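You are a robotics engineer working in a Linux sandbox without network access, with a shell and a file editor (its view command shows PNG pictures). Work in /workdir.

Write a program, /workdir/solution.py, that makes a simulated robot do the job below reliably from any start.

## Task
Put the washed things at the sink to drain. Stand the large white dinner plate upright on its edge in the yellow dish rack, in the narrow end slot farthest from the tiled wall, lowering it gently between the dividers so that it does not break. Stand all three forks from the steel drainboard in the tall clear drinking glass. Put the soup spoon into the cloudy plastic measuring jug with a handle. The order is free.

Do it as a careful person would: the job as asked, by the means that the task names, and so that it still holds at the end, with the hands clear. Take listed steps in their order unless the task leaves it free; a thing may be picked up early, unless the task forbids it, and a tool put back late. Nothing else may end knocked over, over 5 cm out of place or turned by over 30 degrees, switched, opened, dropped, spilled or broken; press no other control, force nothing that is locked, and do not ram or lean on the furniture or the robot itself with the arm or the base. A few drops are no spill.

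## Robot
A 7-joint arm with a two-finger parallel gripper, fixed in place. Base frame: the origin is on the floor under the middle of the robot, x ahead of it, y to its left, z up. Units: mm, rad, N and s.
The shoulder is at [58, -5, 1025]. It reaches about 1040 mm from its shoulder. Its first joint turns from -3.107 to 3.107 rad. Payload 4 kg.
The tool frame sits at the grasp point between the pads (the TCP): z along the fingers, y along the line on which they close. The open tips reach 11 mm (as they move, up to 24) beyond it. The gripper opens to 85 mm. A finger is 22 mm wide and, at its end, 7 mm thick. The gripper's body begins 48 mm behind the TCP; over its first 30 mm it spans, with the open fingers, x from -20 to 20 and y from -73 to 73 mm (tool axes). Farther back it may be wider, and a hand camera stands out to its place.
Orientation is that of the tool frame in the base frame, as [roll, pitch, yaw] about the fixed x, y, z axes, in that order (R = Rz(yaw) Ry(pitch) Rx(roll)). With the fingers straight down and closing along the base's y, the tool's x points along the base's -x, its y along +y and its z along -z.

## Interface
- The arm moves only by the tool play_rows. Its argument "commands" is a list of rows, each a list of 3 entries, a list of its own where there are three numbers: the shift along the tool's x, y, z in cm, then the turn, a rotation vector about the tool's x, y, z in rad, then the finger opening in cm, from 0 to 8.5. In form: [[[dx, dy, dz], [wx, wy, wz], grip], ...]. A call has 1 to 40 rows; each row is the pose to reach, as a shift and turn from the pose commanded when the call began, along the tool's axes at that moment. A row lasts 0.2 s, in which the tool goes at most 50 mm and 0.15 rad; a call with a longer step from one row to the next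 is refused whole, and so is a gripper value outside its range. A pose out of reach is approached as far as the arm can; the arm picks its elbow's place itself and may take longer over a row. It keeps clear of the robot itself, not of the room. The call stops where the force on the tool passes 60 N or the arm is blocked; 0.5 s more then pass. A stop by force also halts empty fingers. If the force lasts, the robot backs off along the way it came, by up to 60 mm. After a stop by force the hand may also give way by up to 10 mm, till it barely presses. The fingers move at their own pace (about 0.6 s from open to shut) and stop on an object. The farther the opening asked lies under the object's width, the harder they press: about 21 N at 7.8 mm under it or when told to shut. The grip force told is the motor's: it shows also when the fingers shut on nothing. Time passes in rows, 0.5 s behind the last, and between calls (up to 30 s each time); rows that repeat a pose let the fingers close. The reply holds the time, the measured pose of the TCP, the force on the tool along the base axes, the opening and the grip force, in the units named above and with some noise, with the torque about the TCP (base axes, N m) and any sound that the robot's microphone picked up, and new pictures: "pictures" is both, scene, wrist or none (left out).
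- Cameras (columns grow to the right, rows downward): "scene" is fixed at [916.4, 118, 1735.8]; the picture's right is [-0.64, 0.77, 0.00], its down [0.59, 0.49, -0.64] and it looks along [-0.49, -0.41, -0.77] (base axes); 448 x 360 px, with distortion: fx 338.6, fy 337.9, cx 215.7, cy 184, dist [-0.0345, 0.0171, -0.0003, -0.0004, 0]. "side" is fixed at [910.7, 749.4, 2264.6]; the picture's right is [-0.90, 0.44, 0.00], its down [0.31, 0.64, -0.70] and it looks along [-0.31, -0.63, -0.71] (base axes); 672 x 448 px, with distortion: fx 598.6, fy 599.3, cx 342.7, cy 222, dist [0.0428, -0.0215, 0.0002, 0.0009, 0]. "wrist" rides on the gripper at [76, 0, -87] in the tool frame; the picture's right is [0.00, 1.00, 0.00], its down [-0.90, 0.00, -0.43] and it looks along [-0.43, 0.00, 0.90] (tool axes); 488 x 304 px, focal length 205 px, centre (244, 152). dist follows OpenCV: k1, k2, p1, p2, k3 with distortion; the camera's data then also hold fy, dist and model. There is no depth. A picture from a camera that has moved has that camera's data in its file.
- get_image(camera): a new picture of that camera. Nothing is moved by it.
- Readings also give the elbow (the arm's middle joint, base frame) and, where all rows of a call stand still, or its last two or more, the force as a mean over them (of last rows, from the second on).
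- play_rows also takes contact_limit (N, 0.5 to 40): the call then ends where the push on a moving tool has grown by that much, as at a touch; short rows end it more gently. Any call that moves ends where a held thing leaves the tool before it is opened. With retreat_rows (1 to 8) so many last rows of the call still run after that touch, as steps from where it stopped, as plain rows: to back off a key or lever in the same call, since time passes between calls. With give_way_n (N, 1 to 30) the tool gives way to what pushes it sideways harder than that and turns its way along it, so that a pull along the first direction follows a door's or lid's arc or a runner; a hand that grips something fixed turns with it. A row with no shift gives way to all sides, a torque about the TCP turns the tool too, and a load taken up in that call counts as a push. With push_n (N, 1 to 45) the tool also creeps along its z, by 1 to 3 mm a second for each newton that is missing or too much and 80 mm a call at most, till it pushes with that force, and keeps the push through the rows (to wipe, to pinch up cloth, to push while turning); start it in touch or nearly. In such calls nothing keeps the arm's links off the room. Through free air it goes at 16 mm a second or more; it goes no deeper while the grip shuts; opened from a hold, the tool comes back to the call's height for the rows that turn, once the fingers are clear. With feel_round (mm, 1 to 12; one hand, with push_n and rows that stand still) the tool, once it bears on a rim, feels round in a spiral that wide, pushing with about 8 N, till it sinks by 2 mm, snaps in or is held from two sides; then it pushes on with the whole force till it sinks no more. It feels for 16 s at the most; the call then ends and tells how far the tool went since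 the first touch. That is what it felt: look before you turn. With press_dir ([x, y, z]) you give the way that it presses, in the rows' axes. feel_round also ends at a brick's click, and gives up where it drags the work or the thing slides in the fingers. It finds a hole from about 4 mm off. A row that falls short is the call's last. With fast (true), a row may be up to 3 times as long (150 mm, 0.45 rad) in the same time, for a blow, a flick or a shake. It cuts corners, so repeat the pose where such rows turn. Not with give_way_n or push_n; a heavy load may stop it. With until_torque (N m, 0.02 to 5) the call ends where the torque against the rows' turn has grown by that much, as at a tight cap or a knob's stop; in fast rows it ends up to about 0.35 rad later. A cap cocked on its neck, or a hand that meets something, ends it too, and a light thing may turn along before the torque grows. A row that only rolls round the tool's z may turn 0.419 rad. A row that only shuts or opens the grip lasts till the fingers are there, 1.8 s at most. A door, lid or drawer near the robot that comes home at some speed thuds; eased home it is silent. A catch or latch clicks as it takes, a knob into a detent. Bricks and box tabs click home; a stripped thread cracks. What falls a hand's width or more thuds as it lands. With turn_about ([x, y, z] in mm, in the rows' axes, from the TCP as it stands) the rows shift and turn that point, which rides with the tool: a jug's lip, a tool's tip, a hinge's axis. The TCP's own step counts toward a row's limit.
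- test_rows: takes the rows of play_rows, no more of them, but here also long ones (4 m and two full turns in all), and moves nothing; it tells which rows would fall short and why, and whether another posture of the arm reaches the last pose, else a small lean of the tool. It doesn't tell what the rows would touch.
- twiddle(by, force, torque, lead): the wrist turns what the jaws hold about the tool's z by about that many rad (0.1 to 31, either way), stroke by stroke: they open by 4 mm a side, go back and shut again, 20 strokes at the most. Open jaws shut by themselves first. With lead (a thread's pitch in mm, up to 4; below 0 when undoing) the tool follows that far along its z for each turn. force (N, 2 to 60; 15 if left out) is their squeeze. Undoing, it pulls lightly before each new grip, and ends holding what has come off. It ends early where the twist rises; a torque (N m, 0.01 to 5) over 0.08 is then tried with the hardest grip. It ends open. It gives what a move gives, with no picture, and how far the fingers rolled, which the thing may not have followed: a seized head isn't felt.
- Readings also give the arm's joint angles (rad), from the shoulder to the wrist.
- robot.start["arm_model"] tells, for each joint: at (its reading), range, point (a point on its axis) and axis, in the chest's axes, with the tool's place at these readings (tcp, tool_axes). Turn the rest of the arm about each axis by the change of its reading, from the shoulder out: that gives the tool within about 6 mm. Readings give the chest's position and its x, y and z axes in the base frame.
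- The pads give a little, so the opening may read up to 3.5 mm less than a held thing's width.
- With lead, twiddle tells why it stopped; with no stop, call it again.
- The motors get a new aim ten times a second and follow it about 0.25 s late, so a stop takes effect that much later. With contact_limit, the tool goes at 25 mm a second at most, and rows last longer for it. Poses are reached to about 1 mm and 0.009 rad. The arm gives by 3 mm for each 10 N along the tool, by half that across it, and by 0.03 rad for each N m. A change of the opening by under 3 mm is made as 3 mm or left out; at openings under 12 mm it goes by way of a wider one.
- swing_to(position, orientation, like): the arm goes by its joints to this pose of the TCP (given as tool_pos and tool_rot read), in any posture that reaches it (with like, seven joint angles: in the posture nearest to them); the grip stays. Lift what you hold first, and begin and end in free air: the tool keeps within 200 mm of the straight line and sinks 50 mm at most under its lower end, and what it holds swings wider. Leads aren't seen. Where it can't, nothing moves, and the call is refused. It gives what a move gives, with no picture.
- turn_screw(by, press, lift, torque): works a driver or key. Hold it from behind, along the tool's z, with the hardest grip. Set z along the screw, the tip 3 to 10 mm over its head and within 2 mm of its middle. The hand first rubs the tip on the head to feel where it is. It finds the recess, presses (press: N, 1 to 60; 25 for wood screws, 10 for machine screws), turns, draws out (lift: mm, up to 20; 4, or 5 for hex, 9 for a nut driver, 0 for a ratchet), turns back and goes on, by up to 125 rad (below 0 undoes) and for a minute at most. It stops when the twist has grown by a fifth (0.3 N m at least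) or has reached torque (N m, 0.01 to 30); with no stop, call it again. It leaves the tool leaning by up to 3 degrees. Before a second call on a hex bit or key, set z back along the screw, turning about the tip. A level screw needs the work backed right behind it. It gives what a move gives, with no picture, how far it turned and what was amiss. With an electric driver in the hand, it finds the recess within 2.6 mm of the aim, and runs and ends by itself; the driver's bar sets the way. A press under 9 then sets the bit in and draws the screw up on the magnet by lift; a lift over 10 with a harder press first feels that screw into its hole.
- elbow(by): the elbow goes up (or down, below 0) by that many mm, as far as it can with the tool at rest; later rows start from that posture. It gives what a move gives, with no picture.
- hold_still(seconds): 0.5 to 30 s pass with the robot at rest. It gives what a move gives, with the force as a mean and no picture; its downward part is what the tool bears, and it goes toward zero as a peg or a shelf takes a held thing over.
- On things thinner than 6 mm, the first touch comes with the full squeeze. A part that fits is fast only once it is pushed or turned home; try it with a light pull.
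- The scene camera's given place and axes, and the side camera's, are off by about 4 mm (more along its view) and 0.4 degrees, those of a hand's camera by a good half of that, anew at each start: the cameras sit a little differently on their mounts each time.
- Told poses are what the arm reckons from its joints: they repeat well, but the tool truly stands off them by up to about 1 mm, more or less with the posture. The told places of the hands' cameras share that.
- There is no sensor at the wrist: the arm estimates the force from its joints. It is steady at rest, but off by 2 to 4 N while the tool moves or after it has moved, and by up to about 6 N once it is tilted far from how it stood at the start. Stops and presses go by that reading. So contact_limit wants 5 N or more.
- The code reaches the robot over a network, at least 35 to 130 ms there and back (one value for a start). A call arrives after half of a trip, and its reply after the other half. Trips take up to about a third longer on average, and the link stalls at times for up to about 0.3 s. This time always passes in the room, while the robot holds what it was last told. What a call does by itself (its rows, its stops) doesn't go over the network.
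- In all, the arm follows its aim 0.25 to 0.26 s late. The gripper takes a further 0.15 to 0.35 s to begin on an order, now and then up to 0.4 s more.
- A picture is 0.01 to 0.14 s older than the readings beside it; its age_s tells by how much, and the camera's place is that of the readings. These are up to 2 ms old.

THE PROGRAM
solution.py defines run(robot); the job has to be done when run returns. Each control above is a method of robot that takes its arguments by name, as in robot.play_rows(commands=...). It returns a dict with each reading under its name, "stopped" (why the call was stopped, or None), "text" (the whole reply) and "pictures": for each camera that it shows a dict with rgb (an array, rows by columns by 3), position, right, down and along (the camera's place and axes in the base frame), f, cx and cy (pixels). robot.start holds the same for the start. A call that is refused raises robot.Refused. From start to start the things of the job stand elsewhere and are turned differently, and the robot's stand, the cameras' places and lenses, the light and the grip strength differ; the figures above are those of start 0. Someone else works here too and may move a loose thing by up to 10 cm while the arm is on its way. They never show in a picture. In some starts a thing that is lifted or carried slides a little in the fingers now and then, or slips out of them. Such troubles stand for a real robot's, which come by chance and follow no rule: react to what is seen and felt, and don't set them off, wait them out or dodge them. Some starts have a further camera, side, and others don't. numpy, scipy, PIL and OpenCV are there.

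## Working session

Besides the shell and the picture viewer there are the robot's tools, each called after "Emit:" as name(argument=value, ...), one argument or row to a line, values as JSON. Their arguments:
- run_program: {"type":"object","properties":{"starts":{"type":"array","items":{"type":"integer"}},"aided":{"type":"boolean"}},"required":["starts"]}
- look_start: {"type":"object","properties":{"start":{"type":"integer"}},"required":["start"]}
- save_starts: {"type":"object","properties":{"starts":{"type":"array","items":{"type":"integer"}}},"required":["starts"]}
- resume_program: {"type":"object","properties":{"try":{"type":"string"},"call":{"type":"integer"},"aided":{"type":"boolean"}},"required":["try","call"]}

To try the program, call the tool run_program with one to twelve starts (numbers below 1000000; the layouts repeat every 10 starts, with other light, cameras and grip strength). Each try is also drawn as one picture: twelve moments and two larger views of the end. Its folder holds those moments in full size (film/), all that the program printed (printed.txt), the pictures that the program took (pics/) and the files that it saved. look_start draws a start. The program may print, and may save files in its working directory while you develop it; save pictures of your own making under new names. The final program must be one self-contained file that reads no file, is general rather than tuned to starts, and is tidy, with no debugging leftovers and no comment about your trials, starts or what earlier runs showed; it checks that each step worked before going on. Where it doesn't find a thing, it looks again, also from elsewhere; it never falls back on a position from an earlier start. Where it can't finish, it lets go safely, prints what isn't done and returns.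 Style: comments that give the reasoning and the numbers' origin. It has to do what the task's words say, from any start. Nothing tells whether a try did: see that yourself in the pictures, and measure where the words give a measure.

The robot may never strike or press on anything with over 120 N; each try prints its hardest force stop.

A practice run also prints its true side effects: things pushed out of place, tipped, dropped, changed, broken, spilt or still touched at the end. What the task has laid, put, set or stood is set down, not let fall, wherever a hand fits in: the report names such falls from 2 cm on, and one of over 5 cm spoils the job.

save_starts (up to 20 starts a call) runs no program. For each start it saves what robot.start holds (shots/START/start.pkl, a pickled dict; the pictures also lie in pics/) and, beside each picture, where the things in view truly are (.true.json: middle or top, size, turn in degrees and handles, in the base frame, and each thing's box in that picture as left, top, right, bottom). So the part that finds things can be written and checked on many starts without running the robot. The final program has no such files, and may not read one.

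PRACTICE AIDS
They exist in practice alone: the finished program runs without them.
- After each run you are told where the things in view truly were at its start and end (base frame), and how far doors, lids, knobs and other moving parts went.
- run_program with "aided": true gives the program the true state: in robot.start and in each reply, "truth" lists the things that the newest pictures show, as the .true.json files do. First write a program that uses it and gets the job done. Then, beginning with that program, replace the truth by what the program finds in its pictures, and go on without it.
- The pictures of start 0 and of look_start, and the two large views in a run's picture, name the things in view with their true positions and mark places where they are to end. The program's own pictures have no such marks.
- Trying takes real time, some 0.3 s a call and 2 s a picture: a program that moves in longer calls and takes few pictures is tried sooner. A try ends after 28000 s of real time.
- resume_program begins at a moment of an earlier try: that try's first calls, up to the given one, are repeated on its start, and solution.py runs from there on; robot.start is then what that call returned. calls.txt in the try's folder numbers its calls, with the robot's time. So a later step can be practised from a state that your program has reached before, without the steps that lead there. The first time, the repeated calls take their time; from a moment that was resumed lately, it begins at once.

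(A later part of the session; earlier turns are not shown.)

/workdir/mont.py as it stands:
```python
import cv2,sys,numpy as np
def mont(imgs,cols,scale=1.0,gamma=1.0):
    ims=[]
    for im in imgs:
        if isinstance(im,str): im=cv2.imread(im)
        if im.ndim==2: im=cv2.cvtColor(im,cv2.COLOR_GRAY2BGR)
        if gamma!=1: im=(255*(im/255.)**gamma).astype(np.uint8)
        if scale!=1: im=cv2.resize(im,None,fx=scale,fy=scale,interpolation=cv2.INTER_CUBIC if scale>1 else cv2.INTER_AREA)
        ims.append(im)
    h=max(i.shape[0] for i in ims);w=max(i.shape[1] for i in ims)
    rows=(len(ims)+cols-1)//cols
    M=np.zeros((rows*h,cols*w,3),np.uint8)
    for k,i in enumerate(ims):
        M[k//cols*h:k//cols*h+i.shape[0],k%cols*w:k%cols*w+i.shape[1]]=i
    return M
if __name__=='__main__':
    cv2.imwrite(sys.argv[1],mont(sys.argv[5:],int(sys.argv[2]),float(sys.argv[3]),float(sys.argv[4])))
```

View /workdir/viz/a.png

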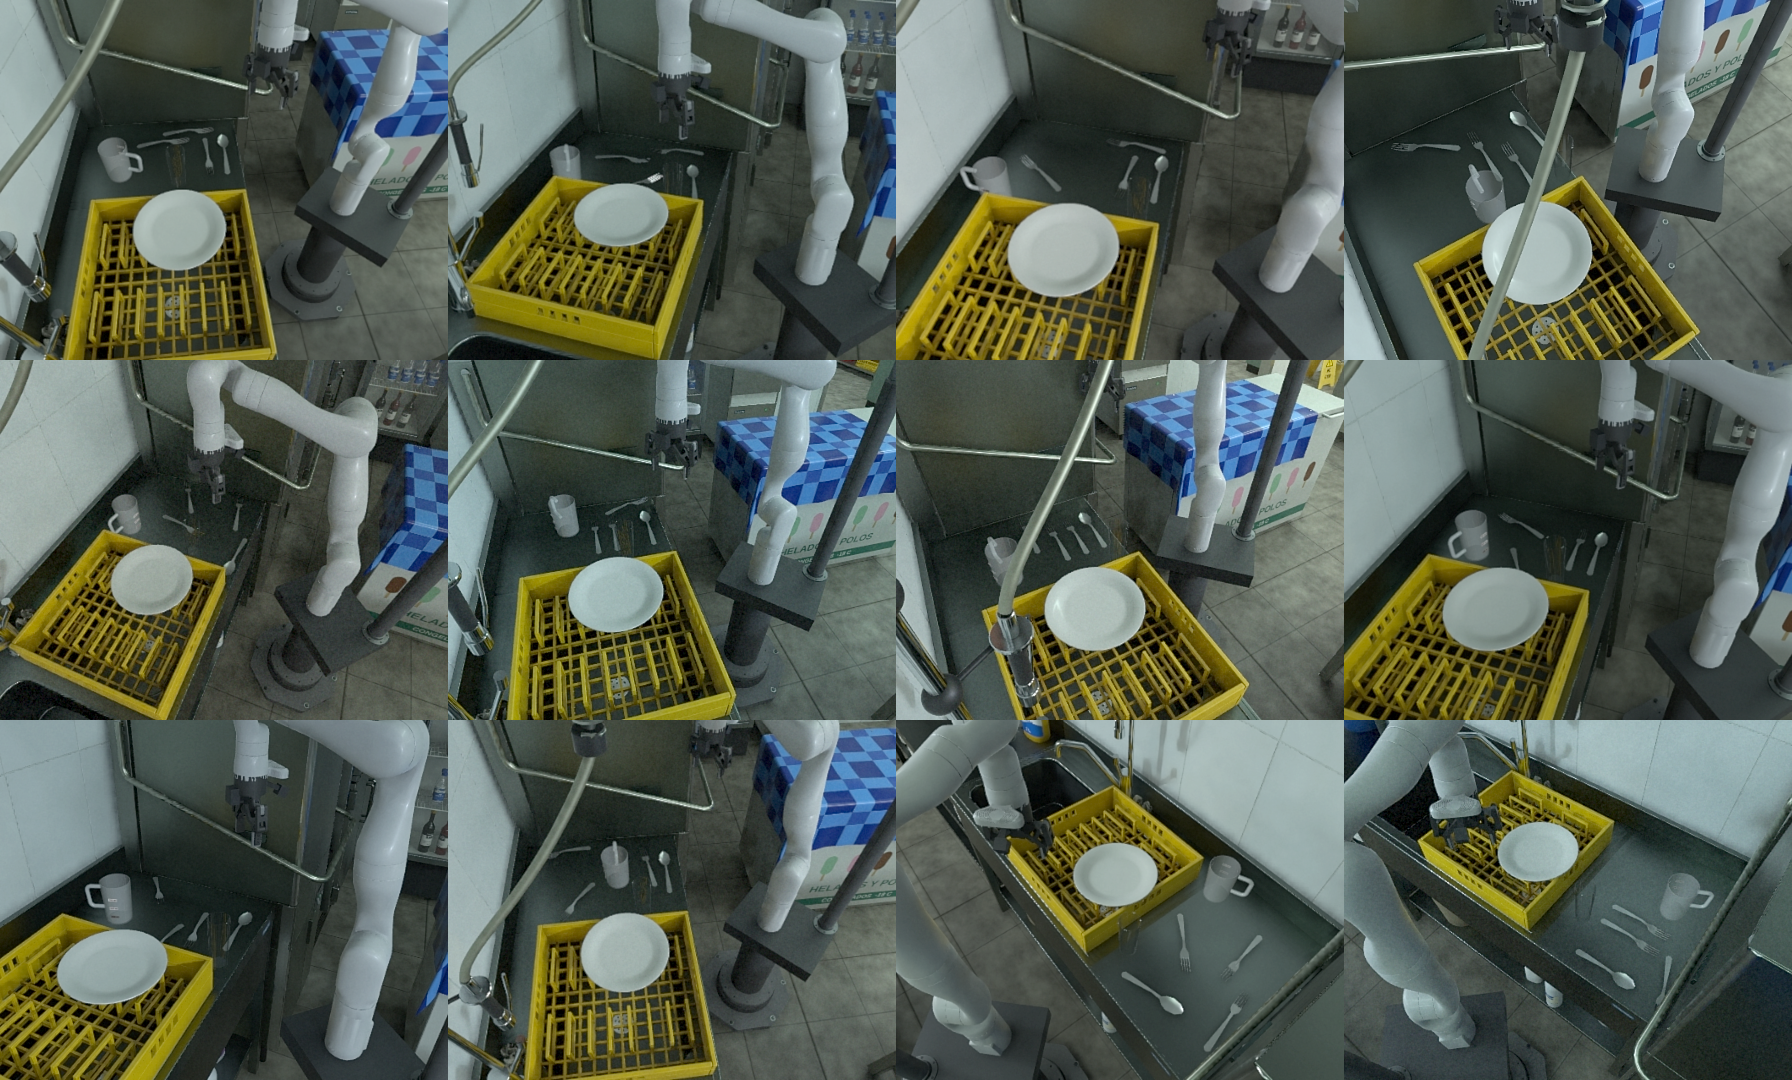

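View /workdir/viz/b.png

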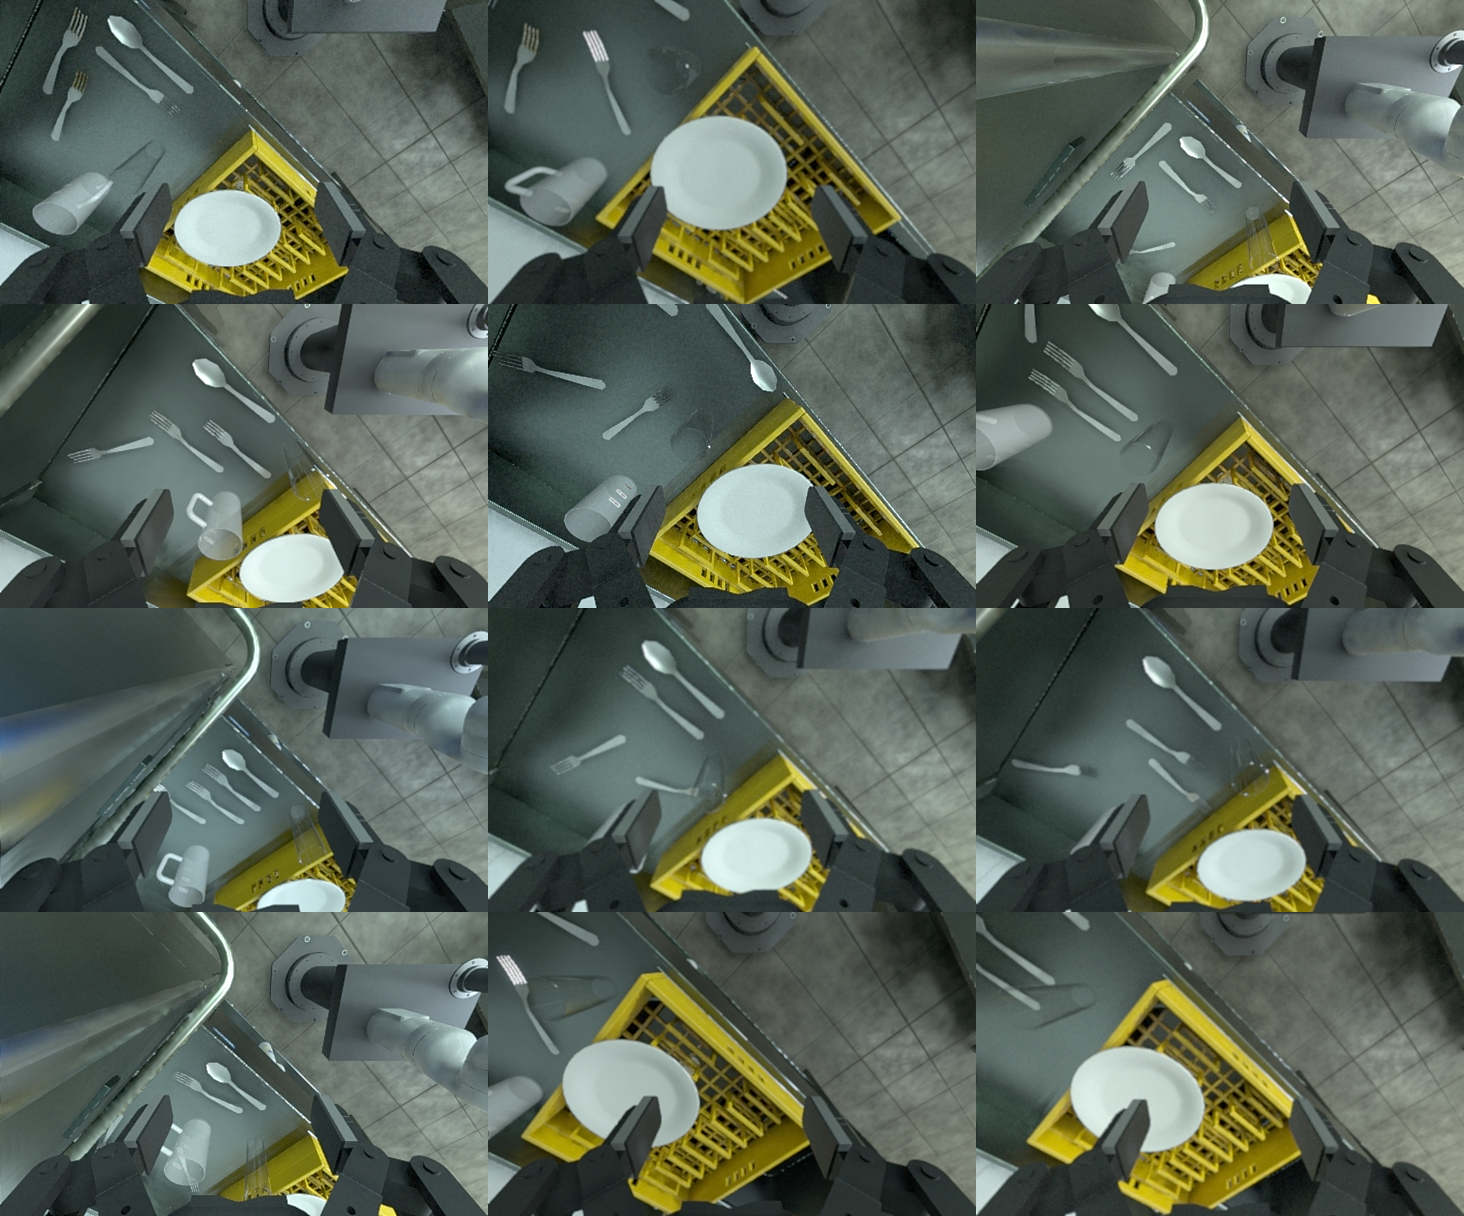

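View /workdir/viz/c.png

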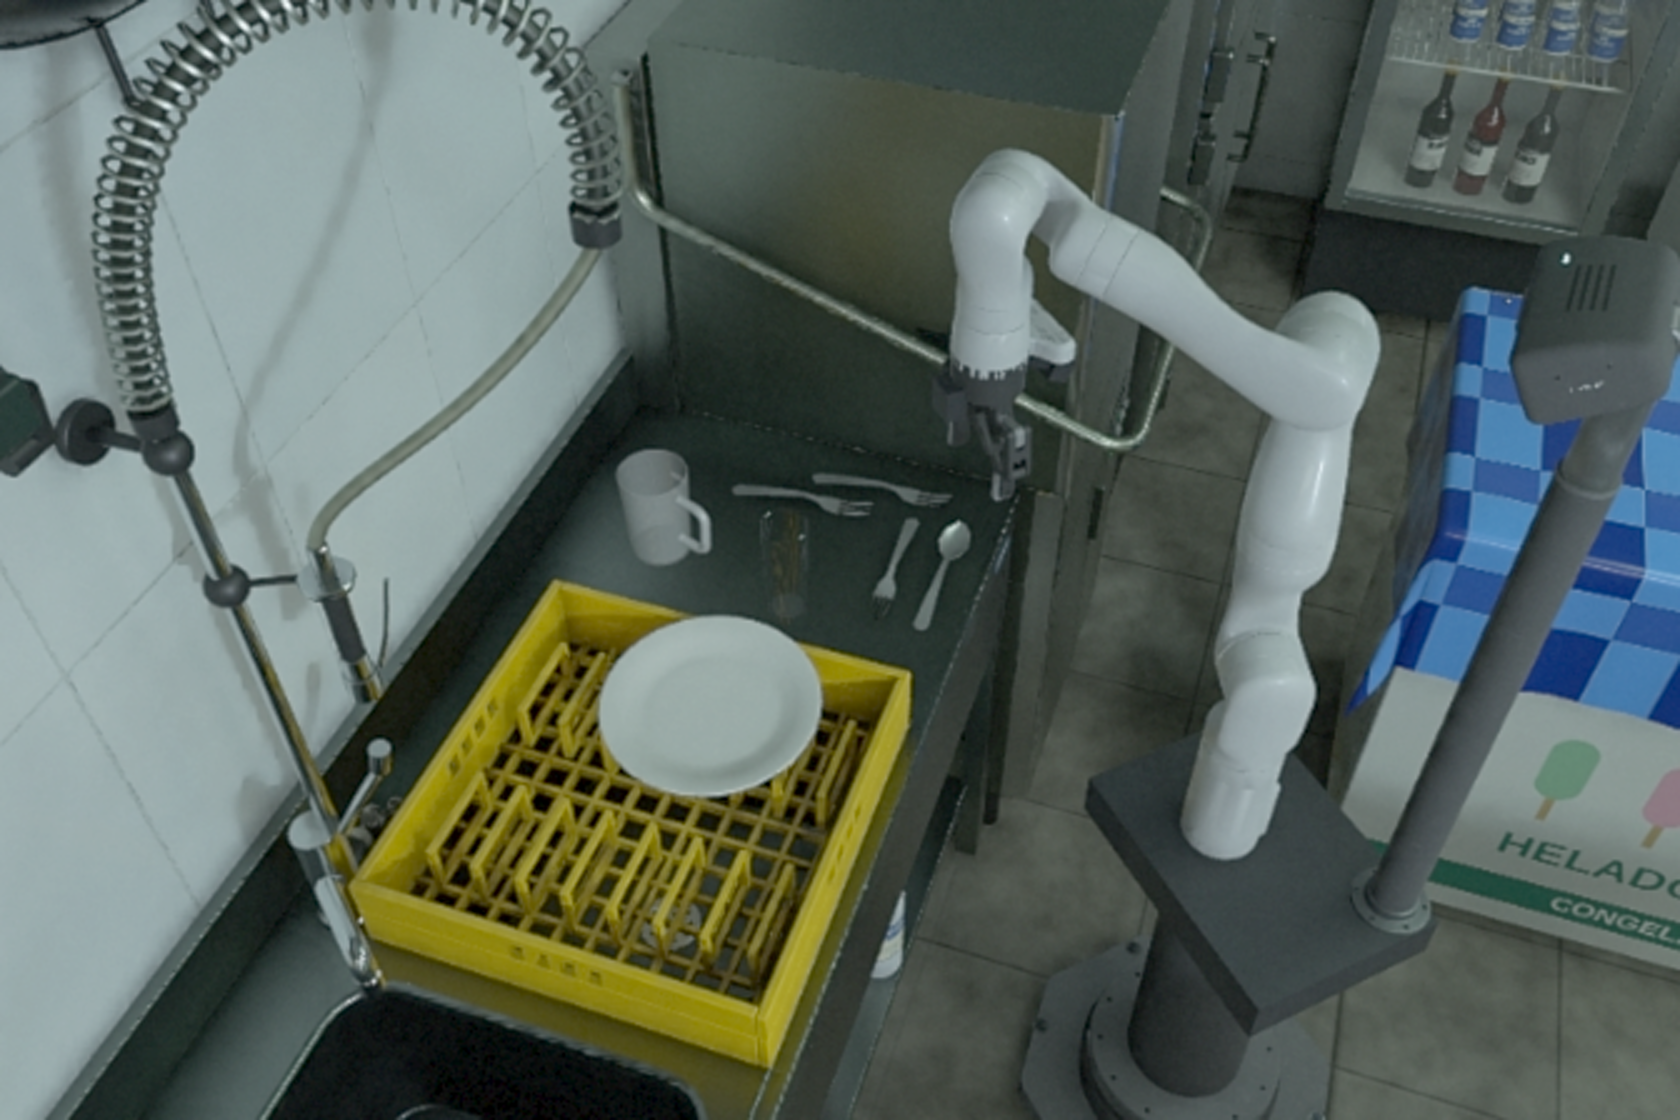

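```bash
cd /workdir && cat > layouts.py <<'E'
import pickle,json,numpy as np
U=np.array([-1,-1])/2**.5; V=np.array([1,-1])/2**.5
def truth(s):
    seen={}
    for c in ('side','scene','wrist'):
        try: t=json.load(open(f'shots/{s}/pics/000_{c}.true.json'))
        except FileNotFoundError: continue
        for th in t['things']:
            seen[(th['name'],tuple(th.get('centre',th.get('top'))))]=th
    return list(seen.values())
if __name__=='__main__':
  for s in range(10):
    T=truth(s)
    slot=[t for t in T if 'slot' in t['name']][0]
    c=np.array(slot['top'][:2])+155.6*V
    f=lambda p:(round((np.array(p[:2])-c)@U),round((np.array(p[:2])-c)@V))
    print(s,'rack',c.round(),'shoulder',f([60,0]),' | '.join(f"{t['name'].split()[-1]} {f(t['centre'])} {round((t.get('yaw',-135)+135+180)%360-180)}" for t in sorted(T,key=lambda t:t['name']) if 'centre' in t and t['name']!='dish rack'))
    for t in T:
        if 'pivot' in t: print('     ',t['name'],'pivot',f(t['pivot']),t['pivot'][2],'handle',f(t['handles'][0]),t['handles'][0][2])
E
python3 layouts.py; python3 -c "import torch" ; python3 -c "import mujoco"; python3 -c "import sklearn"; python3 -c "import matplotlib; print('mpl')"; which gcc g++
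```

```text
0 rack [ 690. -226.] shoulder (286, -605) plate (108, -28) 0 | fork (552, 32) -85 | fork (608, -65) -87 | fork (470, -130) -177 | jug (402, 155) 70 | spoon (474, -192) 0 | glass (356, -23) -120
1 rack [ 620. -226.] shoulder (236, -556) plate (109, -28) 0 | fork (511, 117) -83 | fork (371, 18) -39 | fork (609, -54) 101 | jug (329, 237) -156 | spoon (431, -158) 15 | lever (-125, 169) 0 | glass (288, -123) 4
      spray gun lever pivot (-139, 180) 1209.0 handle (-120, 165) 1284.0
2 rack [ 655. -190.] shoulder (286, -555) plate (110, -28) 0 | fork (420, 161) 56 | fork (467, -100) 176 | fork (612, -96) 87 | casing (955, -110) 0 | jug (284, 260) -91 | spoon (475, -192) 0 | glass (294, -163) -103
3 rack [ 584. -190.] shoulder (236, -505) plate (109, -27) 0 | fork (593, 71) 58 | fork (477, -62) 0 | fork (386, -129) 1 | jug (334, 3) -180 | spoon (480, -216) 8 | glass (308, -218) 98
4 rack [ 690. -155.] shoulder (336, -555) plate (108, -28) 0 | fork (584, 68) 30 | fork (421, 23) -103 | fork (569, -158) 12 | jug (317, 212) -10 | spoon (353, -223) 176 | glass (316, -69) -38
5 rack [ 620. -226.] shoulder (236, -556) plate (109, -28) 0 | fork (477, 2) 0 | fork (477, -63) 0 | fork (634, -139) -71 | jug (557, 112) -153 | spoon (474, -193) 0 | glass (325, -86) -25
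6 rack [ 690. -155.] shoulder (336, -555) plate (108, -28) 0 | hood (954, -87) 0 | fork (554, 12) -1 | fork (477, -62) 0 | fork (477, -127) 0 | casing (954, -110) 0 | jug (416, 133) -168 | spoon (474, -193) 0 | glass (308, -200) 129
      dishwasher hood pivot (948, 291) 1375.0 handle (899, -392) 968.0
7 rack [ 655. -191.] shoulder (286, -556) plate (109, -28) 0 | fork (536, 83) 69 | fork (338, 16) -149 | fork (477, -129) 0 | jug (345, 174) -18 | spoon (474, -193) 0 | glass (322, -108) 143
8 rack [ 655. -191.] shoulder (286, -556) plate (109, -28) 0 | fork (584, 146) -142 | fork (342, -22) 178 | fork (431, -81) -171 | jug (384, 193) -69 | spoon (474, -193) 0 | glass (317, -202) -58
9 rack [ 655. -191.] shoulder (286, -556) plate (109, -28) 0 | hood (954, -87) 0 | fork (618, 182) 100 | fork (375, 131) 144 | fork (511, -129) 9 | casing (954, -111) 0 | jug (484, -14) 179 | spoon (474, -193) 0 | glass (310, -94) 101
      dishwasher hood pivot (948, 290) 1375.0 handle (898, -393) 968.0Traceback (most recent call last):
  File "<string>", line 1, in <module>
    import torch
ModuleNotFoundError: No module named 'torch'
Traceback (most recent call last):
  File "<string>", line 1, in <module>
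    import sklearn
ModuleNotFoundError: No module named 'sklearn'
Traceback (most recent call last):
  File "<string>", line 1, in <module>
    import matplotlib; print('mpl')
    ^^^^^^^^^^^^^^^^^
ModuleNotFoundError: No module named 'matplotlib'
which: no gcc in (/usr/local/sbin:/usr/local/bin:/usr/sbin:/usr/bin:/sbin:/bin)
which: no g++ in (/usr/local/sbin:/usr/local/bin:/usr/sbin:/usr/bin:/sbin:/bin)
```

```bash
cd /workdir && mkdir -p dev && cat > dev/base.py <<'E'
import math, pickle, time
import cv2
import numpy as np
from scipy.spatial.transform import Rotation as Rot

def unit(v):
    v=np.asarray(v,float); return v/np.linalg.norm(v)
UP=np.array([0,0,1.])
def rpy(R): return Rot.from_matrix(R).as_euler('xyz').tolist()
def frame(z,x):
    z=unit(z); y=unit(np.cross(z,x)); return np.column_stack([np.cross(y,z),y,z])

class Arm:
    def __init__(s,robot):
        s.r=robot; s.take(robot.start); s.Rc,s.pc=s.R.copy(),s.p.copy(); s.grip=min(85,s.last['finger_gap']); s.shots=[]
    def take(s,rep):
        s.last=rep; s.p=np.array(rep['tool_pos'],float); s.R=Rot.from_euler('xyz',rep['tool_rot']).as_matrix(); s.q=np.array(rep['joint angles'])
        return rep
    def move(s,p=None,R=None,grip=None,step=45,turn=0.14,hold=1,**kw):
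        p=s.pc if p is None else np.asarray(p,float); R=s.Rc if R is None else R
        if grip is not None: s.grip=grip
        d=s.Rc.T@(p-s.pc); w=Rot.from_matrix(s.Rc.T@R).as_rotvec()
        n=max(1,math.ceil(np.linalg.norm(d)/step),math.ceil(np.linalg.norm(w)/turn))
        if n+hold>40:
            s.move(s.pc+(p-s.pc)/2,s.Rc@Rot.from_rotvec(w/2).as_matrix(),None,step,turn,0,**kw)
            if s.last['stopped']: return s.last
            return s.move(p,R,None,step,turn,hold,**kw)
        rows=[[(d*min(1,k/n)/10).tolist(),(w*min(1,k/n)).tolist(),s.grip/10] for k in range(1,n+1+hold)]
        rep=s.take(s.r.play_rows(commands=rows,**kw))
        err=s.p-p; ae=Rot.from_matrix(s.R@R.T).as_rotvec()
        print('move',p.round(1),'err',err.round(1),ae.round(4),'F',rep['contact_force'],rep['ft_torque'],'gap',rep['finger_gap'],rep['grip_force'],'q',s.q.round(2),rep['stopped'])
        if rep['stopped'] or np.linalg.norm(err)>6:
            print(rep['text']); s.Rc,s.pc=s.R.copy(),s.p.copy()
        else: s.Rc,s.pc=R.copy(),p.copy()
        return rep
    def swing(s,p,R,like=None):
        kw={} if like is None else {'like':[float(a) for a in like]}
        rep=s.take(s.r.swing_to(position=[float(a) for a in p],orientation=rpy(R),**kw))
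        print('swing',np.round(p,1),'err',(s.p-p).round(1),Rot.from_matrix(s.R@R.T).as_rotvec().round(4),'q',s.q.round(2),rep['stopped'])
        s.Rc,s.pc=R.copy(),np.array(p,float)
        return rep
    def shot(s,cam='wrist'):
        rep=s.r.get_image(camera=cam)
        pic=dict(rep['pictures'][cam]); pic['tool']=(s.p.copy(),s.R.copy()); pic['truth']=rep.get('truth'); pic['cam']=cam; pic['gap']=s.last['finger_gap']
        s.shots.append(pic); return pic
    def save(s): pickle.dump(s.shots,open('shots.pkl','wb'))

def rack_from_truth(T):
    slot=[t for t in T if 'slot' in t['name']][0]
    a=math.radians(slot['yaw']); U=np.array([math.cos(a),math.sin(a),0]); V=np.cross(UP,U)
    c=np.array(slot['top'],float)+155.6*V; c[2]=0
    return c,np.column_stack([U,V,UP])
E
cat > dev/e1.py <<'E'
def run(robot):
    a=Arm(robot); T=robot.start['truth']; print(T); print(robot.start.keys())
    c,B=rack_from_truth(T)
    W=lambda *p:c+B@np.array(p,float)
    D=lambda *p:B@np.array(p,float)
    down=frame(-UP,D(0,-1,0))
    print(a.r.get_image(camera='wrist').keys())
    try:
        a.move(W(300,-150,1200),down); a.shot()
        a.move(W(0,-150,1200),down); a.shot()
        lean=frame(D(0,-0.43,-0.9),D(0,-1,0))
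        a.move(W(0,-230,1050),lean); a.shot()
        a.move(W(-110,-230,1020),lean); a.shot()
        a.move(W(110,-230,1020),lean); a.shot()
        a.move(W(110,-100,1050),lean); a.shot()
        a.move(W(110,-200,1150),down)
        side=frame(D(0,0.4,-0.9),D(0,-1,0))
        a.move(W(110,-200,1050),side); a.shot()
        side=frame(D(0,0.8,-0.6),D(0,-1,0))
        a.move(W(110,-250,1000),side); a.shot()
        a.move(W(356,-180,1020),side); a.shot()
        a.move(W(356,-150,1100),down); a.shot()
        a.move(W(356,-30,1060),down); a.shot()
        a.move(W(400,100,1060),down); a.shot()
        a.move(W(470,-130,1100),down); a.shot()
        a.move(W(470,-130,950),down); a.shot()
        a.move(W(470,-150,890),down); a.shot()
        a.move(W(470,-150,1150),down)
        a.move(W(450,-150,1200),lean); a.shot()
        print(a.last['text'])
        print(robot.test_rows(commands=[[[0,0,-100],[0,0,0],8.5]]))
    finally: a.save()
E
cat dev/base.py dev/e1.py > solution.py
```

```text
(no output)
```

Emit:
run_program(
  starts=[0],
  aided=true,
)

```text
start 0: the program ran to its end; ended at 30 s after 36 calls; force stops 0; side effects: none; picture: runs/002_start0/film.png
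truly, at the start (base frame, mm): dinner plate middle [594.0, -283.0, 945.0], turned -135.0 degrees; dish rack's front slot top [580.0, -116.0, 861.0], turned -135.0 degrees; fork middle [322.0, -639.0, 857.0], turned 140.0 degrees; tall glass middle [422.0, -462.0, 925.0], turned 105.0 degrees; fork middle [214.0, -610.0, 857.0], turned 138.0 degrees; fork middle [266.0, -466.0, 857.0], turned 48.0 degrees; soup spoon middle [219.0, -425.0, 857.0], turned -135.0 degrees; measuring jug middle [515.0, -620.0, 915.0], turned -65.0 degrees
truly, at the end (base frame, mm): dinner plate middle [594.0, -283.0, 945.0], turned -135.0 degrees; dish rack's front slot top [580.0, -116.0, 861.0], turned -135.0 degrees; fork middle [322.0, -639.0, 857.0], turned 140.0 degrees; tall glass middle [422.0, -462.0, 925.0], turned 105.0 degrees; fork middle [214.0, -610.0, 857.0], turned 138.0 degrees; fork middle [266.0, -466.0, 857.0], turned 48.0 degrees; soup spoon middle [219.0, -425.0, 857.0], turned -135.0 degrees; measuring jug middle [515.0, -620.0, 915.0], turned -65.0 degrees
truly, parts that move: spray gun lever turns from 0 (shut) to 11 (open) degrees: -0 at the start, -0 to -0 on the way, -0 at the end
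 -0.3, 0.1]
ft_torque: [0.27, 0.31, 0.08]
finger_gap: 85.1
grip_force: 0.0
joint angles: [-0.806, 0.634, 0.915, 0.723, -0.443, 2.051, -2.487]
elbow: [229.9, -187.9, 1360.9]
out of reach, approached as far as the arm can: row 2 (row 2: joint 6 at its end (1 is at the shoulder); short by 11.0 mm and 0.087 rad)
joints allow a turn about the tool's z of: [0.524, -5.934]
chest position: [-0.0, 0.1, 1024.8]
chest axes: [[1.0, 0.0, 0.0], [0.0, 1.0, 0.0], [0.0, 0.0, 1.0]]
time: 29.8
tool_pos: [256.0, -448.2, 1166.2]
tool_rot: [-3.141, -0.129, 2.358]
contact_force: [2.0, -0.3, 0.1]
ft_torque: [0.27, 0.31, 0.08]
finger_gap: 85.1
grip_force: 0.0
joint angles: [-0.806, 0.634, 0.915, 0.723, -0.443, 2.051, -2.487]
elbow: [229.9, -187.9, 1360.9]
out of reach, approached as far as the arm can: row 2 (row 2: joint 6 at its end (1 is at the shoulder); short by 11.0 mm and 0.087 rad)
joints allow a turn about the tool's z of: [0.524, -5.934]
chest position: [-0.0, 0.1, 1024.8]
chest axes: [[1.0, 0.0, 0.0], [0.0, 1.0, 0.0], [0.0, 0.0, 1.0]]
{'stopped': None, 'text': 'would fall short: row 1 (row 1: joint 6 at its end (1 is at the shoulder); short by 986.0 mm and 0.0 rad; no clear posture reaches the last pose from here)', 'would fall short': 'row 1 (row 1: joint 6 at its end (1 is at the shoulder); short by 986.0 mm and 0.0 rad; no clear posture reaches the last pose from here)', 'truth': [{'name': 'dinner plate', 'centre': [594.0, -283.0, 945.0], 'size': [250.0, 238.0, 28.0], 'yaw': -135.0, 'tilt': 2, 'foot_top_z': [926.0, 964.0]}, {'name': "dish rack's front slot", 'top': [580.0, -116.0, 861.0], 'size': [280.0, 44.0], 'yaw': -135.0}, {'name': 'fork', 'centre': [322.0, -639.0, 857.0], 'size': [197.0, 25.0, 15.0], 'yaw': 140.0, 'tilt': 0, 'foot_top_z': [850.0, 865.0]}, {'name': 'tall glass',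 'centre': [422.0, -462.0, 925.0], 'size': [60.0, 60.0, 150.0], 'yaw': 105.0, 'tilt': 0, 'foot_top_z': [850.0, 1000.0]}, {'name': 'fork', 'centre': [214.0, -610.0, 857.0], 'size': [197.0, 25.0, 15.0], 'yaw': 138.0, 'tilt': 0, 'foot_top_z': [850.0, 865.0]}, {'name': 'fork', 'centre': [266.0, -466.0, 857.0], 'size': [197.0, 25.0, 15.0], 'yaw': 48.0, 'tilt': 0, 'foot_top_z': [850.0, 865.0]}, {'name': 'soup spoon', 'centre': [219.0, -425.0, 857.0], 'size': [192.0, 40.0, 15.0], 'yaw': -135.0, 'tilt': 0, 'foot_top_z': [850.0, 865.0]}, {'name': 'measuring jug', 'centre': [515.0, -620.0, 915.0], 'size': [141.0, 86.0, 130.0], 'yaw': -65.0, 'tilt': 0, 'foot_top_z': [850.0, 980.0]}], 'pictures': {}}
```

```bash
cd /workdir && ls runs/002_start0 runs/002_start0/pics | head -40; grep -E '^(move|dict|out of)' runs/002_start0/printed.txt | cut -c1-230; python3 mont.py viz/a.png 3 1.3 0.8 $(ls runs/002_start0/pics/*wrist.png | sed -n 2,10p);python3 mont.py viz/b.png 3 1.3 0.8 $(ls runs/002_start0/pics/*wrist.png | sed -n 11,20p)
```

```text
runs/002_start0:
calls.txt
film
film.png
pics
printed.txt
shots.pkl
solution.py

runs/002_start0/pics:
000_scene.json
000_scene.png
000_side.json
000_side.png
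000_wrist.json
000_wrist.png
001_wrist.json
001_wrist.png
003_wrist.json
003_wrist.png
005_wrist.json
005_wrist.png
008_wrist.json
008_wrist.png
010_wrist.json
010_wrist.png
012_wrist.json
012_wrist.png
014_wrist.json
014_wrist.png
018_wrist.json
018_wrist.png
020_wrist.json
020_wrist.png
022_wrist.json
022_wrist.png
025_wrist.json
025_wrist.png
027_wrist.json
027_wrist.png
dict_keys(['stopped', 'text', 'time', 'tool_pos', 'tool_rot', 'contact_force', 'ft_torque', 'finger_gap', 'grip_force', 'joint angles', 'elbow', 'chest position', 'chest axes', 'truth', 'pictures', 'arm_model'])
dict_keys(['stopped', 'text', 'taken', 'truth', 'pictures'])
move [ 371.8 -332.1 1200. ] err [-0.4 -0.5 -0.4] [ 0.0004 -0.0047 -0.0022] F [0.5, -0.1, -0.7] [0.22, 0.06, 0.12] gap 85.1 0.0 q [-0.5   0.4   0.62  0.91 -0.24  1.89 -2.93] None
move [ 584. -120. 1200.] err [-91.1 -89.6  -0.5] [-0.0003 -0.0054 -0.0002] F [0.7, 0.1, -0.6] [0.14, 0.04, -0.03] gap 85.1 0.1 q [ 0.04  0.61  1.32  0.81 -0.68  2.05 -3.06] None
out of reach, approached as far as the arm can: row 5 (row 5: joint 6, 7 at its end (1 is at the shoulder); short by 42.0 mm and 0.0 rad)
move [ 527.4  -63.4 1050. ] err [ -30.3 -125.   124.5] [-0.2721 -0.279   0.0058] F [1.8, -1.0, -1.1] [0.25, 0.19, 0.09] gap 85.1 0.1 q [ 0.09  0.64  1.34  0.87 -0.69  2.05 -3.06] None
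out of reach, approached as far as the arm can: row 1 (row 1: joint 6, 7 at its end (1 is at the shoulder); short by 10.0 mm and 0.035 rad)
move [ 605.2   14.4 1020. ] err [-102.  -188.8  142. ] [-0.2581 -0.2676  0.0053] F [0.8, 1.0, -1.8] [-0.1, 0.09, 0.13] gap 85.1 0.0 q [ 0.14  0.67  1.38  0.91 -0.72  2.05 -3.06] None
out of reach, approached as far as the arm can: row 1 (row 1: joint 6, 7 at its end (1 is at the shoulder); short by 20.0 mm and 0.035 rad)
move [ 449.6 -141.2 1020. ] err [-0.9  1.   0. ] [ 0.0013  0.0005 -0.0005] F [2.4, -0.8, 1.0] [0.27, 0.4, 0.21] gap 85.1 0.0 q [ 0.12  0.82  1.25  1.26 -0.66  2.   -2.9 ] None
move [ 541.5 -233.1 1050. ] err [-53.4  51.8 -18.5] [ 0.0013  0.0005 -0.0005] F [1.6, 0.2, -0.7] [0.09, 0.26, 0.18] gap 85.1 0.2 q [-0.11  0.83  0.97  0.97 -0.62  2.05 -3.06] None
out of reach, approached as far as the arm can: row 2 (row 2: joint 6, 7 at its end (1 is at the shoulder); short by 32.0 mm and 0.0 rad)
move [ 470.8 -162.4 1150. ] err [-0.1  1.1  0.7] [ 0.0011 -0.0011  0.0048] F [0.2, -0.9, -0.6] [0.26, 0.02, 0.09] gap 85.1 0.0 q [ 0.36  0.53  1.4   1.18 -0.54  1.82 -3.06] None
move [ 470.8 -162.4 1050. ] err [0.1 0.5 1.1] [-0.0009 -0.003   0.0005] F [0.6, -0.1, -0.9] [0.13, 0.04, 0.13] gap 85.1 0.0 q [ 0.89  0.73  1.95  1.87 -0.84  1.2  -2.74] None
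move [ 435.5 -127.  1000. ] err [-0.2  0.   0.5] [-0.0029  0.0019  0.0023] F [-0.4, 0.8, -1.1] [0.17, -0.26, 0.11] gap 85.1 0.0 q [ 1.35  0.94  2.05  2.5  -1.53  0.54 -2.24] None
move [ 311.  -350.5 1020. ] err [114.2 204.9 -17.8] [-0.0013  0.0017  0.0039] F [-0.1, 1.7, -1.0] [0.03, -0.12, -0.06] gap 85.1 0.0 q [ 1.27  0.95  2.12  2.53 -1.58  0.65 -2.1 ] None
out of reach, approached as far as the arm can: row 1 (row 1: joint 4 at its end (1 is at the shoulder); short by 22.0 mm and 0.0 rad)
move [ 332.2 -371.7 1100. ] err [-0.7 -0.1  0.5] [ 0.0011 -0.0011 -0.0032] F [0.9, -0.4, -0.8] [0.31, 0.21, 0.01] gap 85.1 0.1 q [-0.21  0.61  1.41  1.28 -0.61  1.72 -2.45] None
move [ 417.1 -456.5 1060. ] err [-0.3  0.5 -0.2] [-0.0003 -0.0025 -0.0032] F [0.4, -0.6, -0.3] [0.3, 0.13, 0.15] gap 85.1 0.0 q [-0.49  0.85  1.23  0.86 -0.82  1.81 -2.61] None
move [ 477.9 -579.6 1060. ] err [-29.6  59.   -0.4] [-0.0003 -0.0025 -0.0032] F [-0.4, -0.6, -0.3] [0.15, 0.1, 0.13] gap 85.1 0.2 q [-0.88  1.04  1.07  0.11 -1.02  2.04 -2.95] None
out of reach, approached as far as the arm can: row 3 (row 3: joint 6 at its end (1 is at the shoulder); short by 32.0 mm and 0.0 rad)
move [ 265.8 -466.4 1100. ] err [-0.6  0.5  0.6] [-0.0032 -0.001   0.0058] F [1.5, -0.9, 0.7] [0.24, 0.33, 0.13] gap 85.1 0.2 q [-0.58  0.68  1.29  1.08 -0.67  1.78 -2.29] None
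move [ 265.8 -466.4  950. ] err [-0.4 -0.2  0.4] [-0.0011  0.0011  0.0058] F [0.4, -0.4, 0.3] [0.14, 0.08, 0.16] gap 85.1 0.1 q [-0.52  0.81  1.24  1.45 -0.76  1.42 -2.15] None
move [ 251.6 -452.3  890. ] err [-0.8  0.2  0.5] [-0.0025 -0.0003  0.0058] F [0.6, -0.4, 0.4] [0.21, 0.09, 0.17] gap 85.1 0.0 q [-0.51  0.86  1.22  1.62 -0.83  1.27 -2.05] None
move [ 251.6 -452.3 1150. ] err [-0.9  0.5  1.2] [-0.004   0.0011  0.0058] F [1.4, 0.1, -0.8] [0.25, 0.19, 0.0] gap 85.1 0.1 q [-0.61  0.63  1.32  0.98 -0.65  1.9  -2.3 ] None
move [ 265.8 -438.2 1200. ] err [ -9.8 -10.  -33.8] [-0.2242 -0.2237  0.002 ] F [2.0, -0.3, 0.1] [0.27, 0.31, 0.08] gap 85.1 0.0 q [-0.81  0.63  0.92  0.72 -0.44  2.05 -2.49] None
out of reach, approached as far as the arm can: row 2 (row 2: joint 6 at its end (1 is at the shoulder); short by 11.0 mm and 0.087 rad)
out of reach, approached as far as the arm can: row 2 (row 2: joint 6 at its end (1 is at the shoulder); short by 11.0 mm and 0.087 rad)
```

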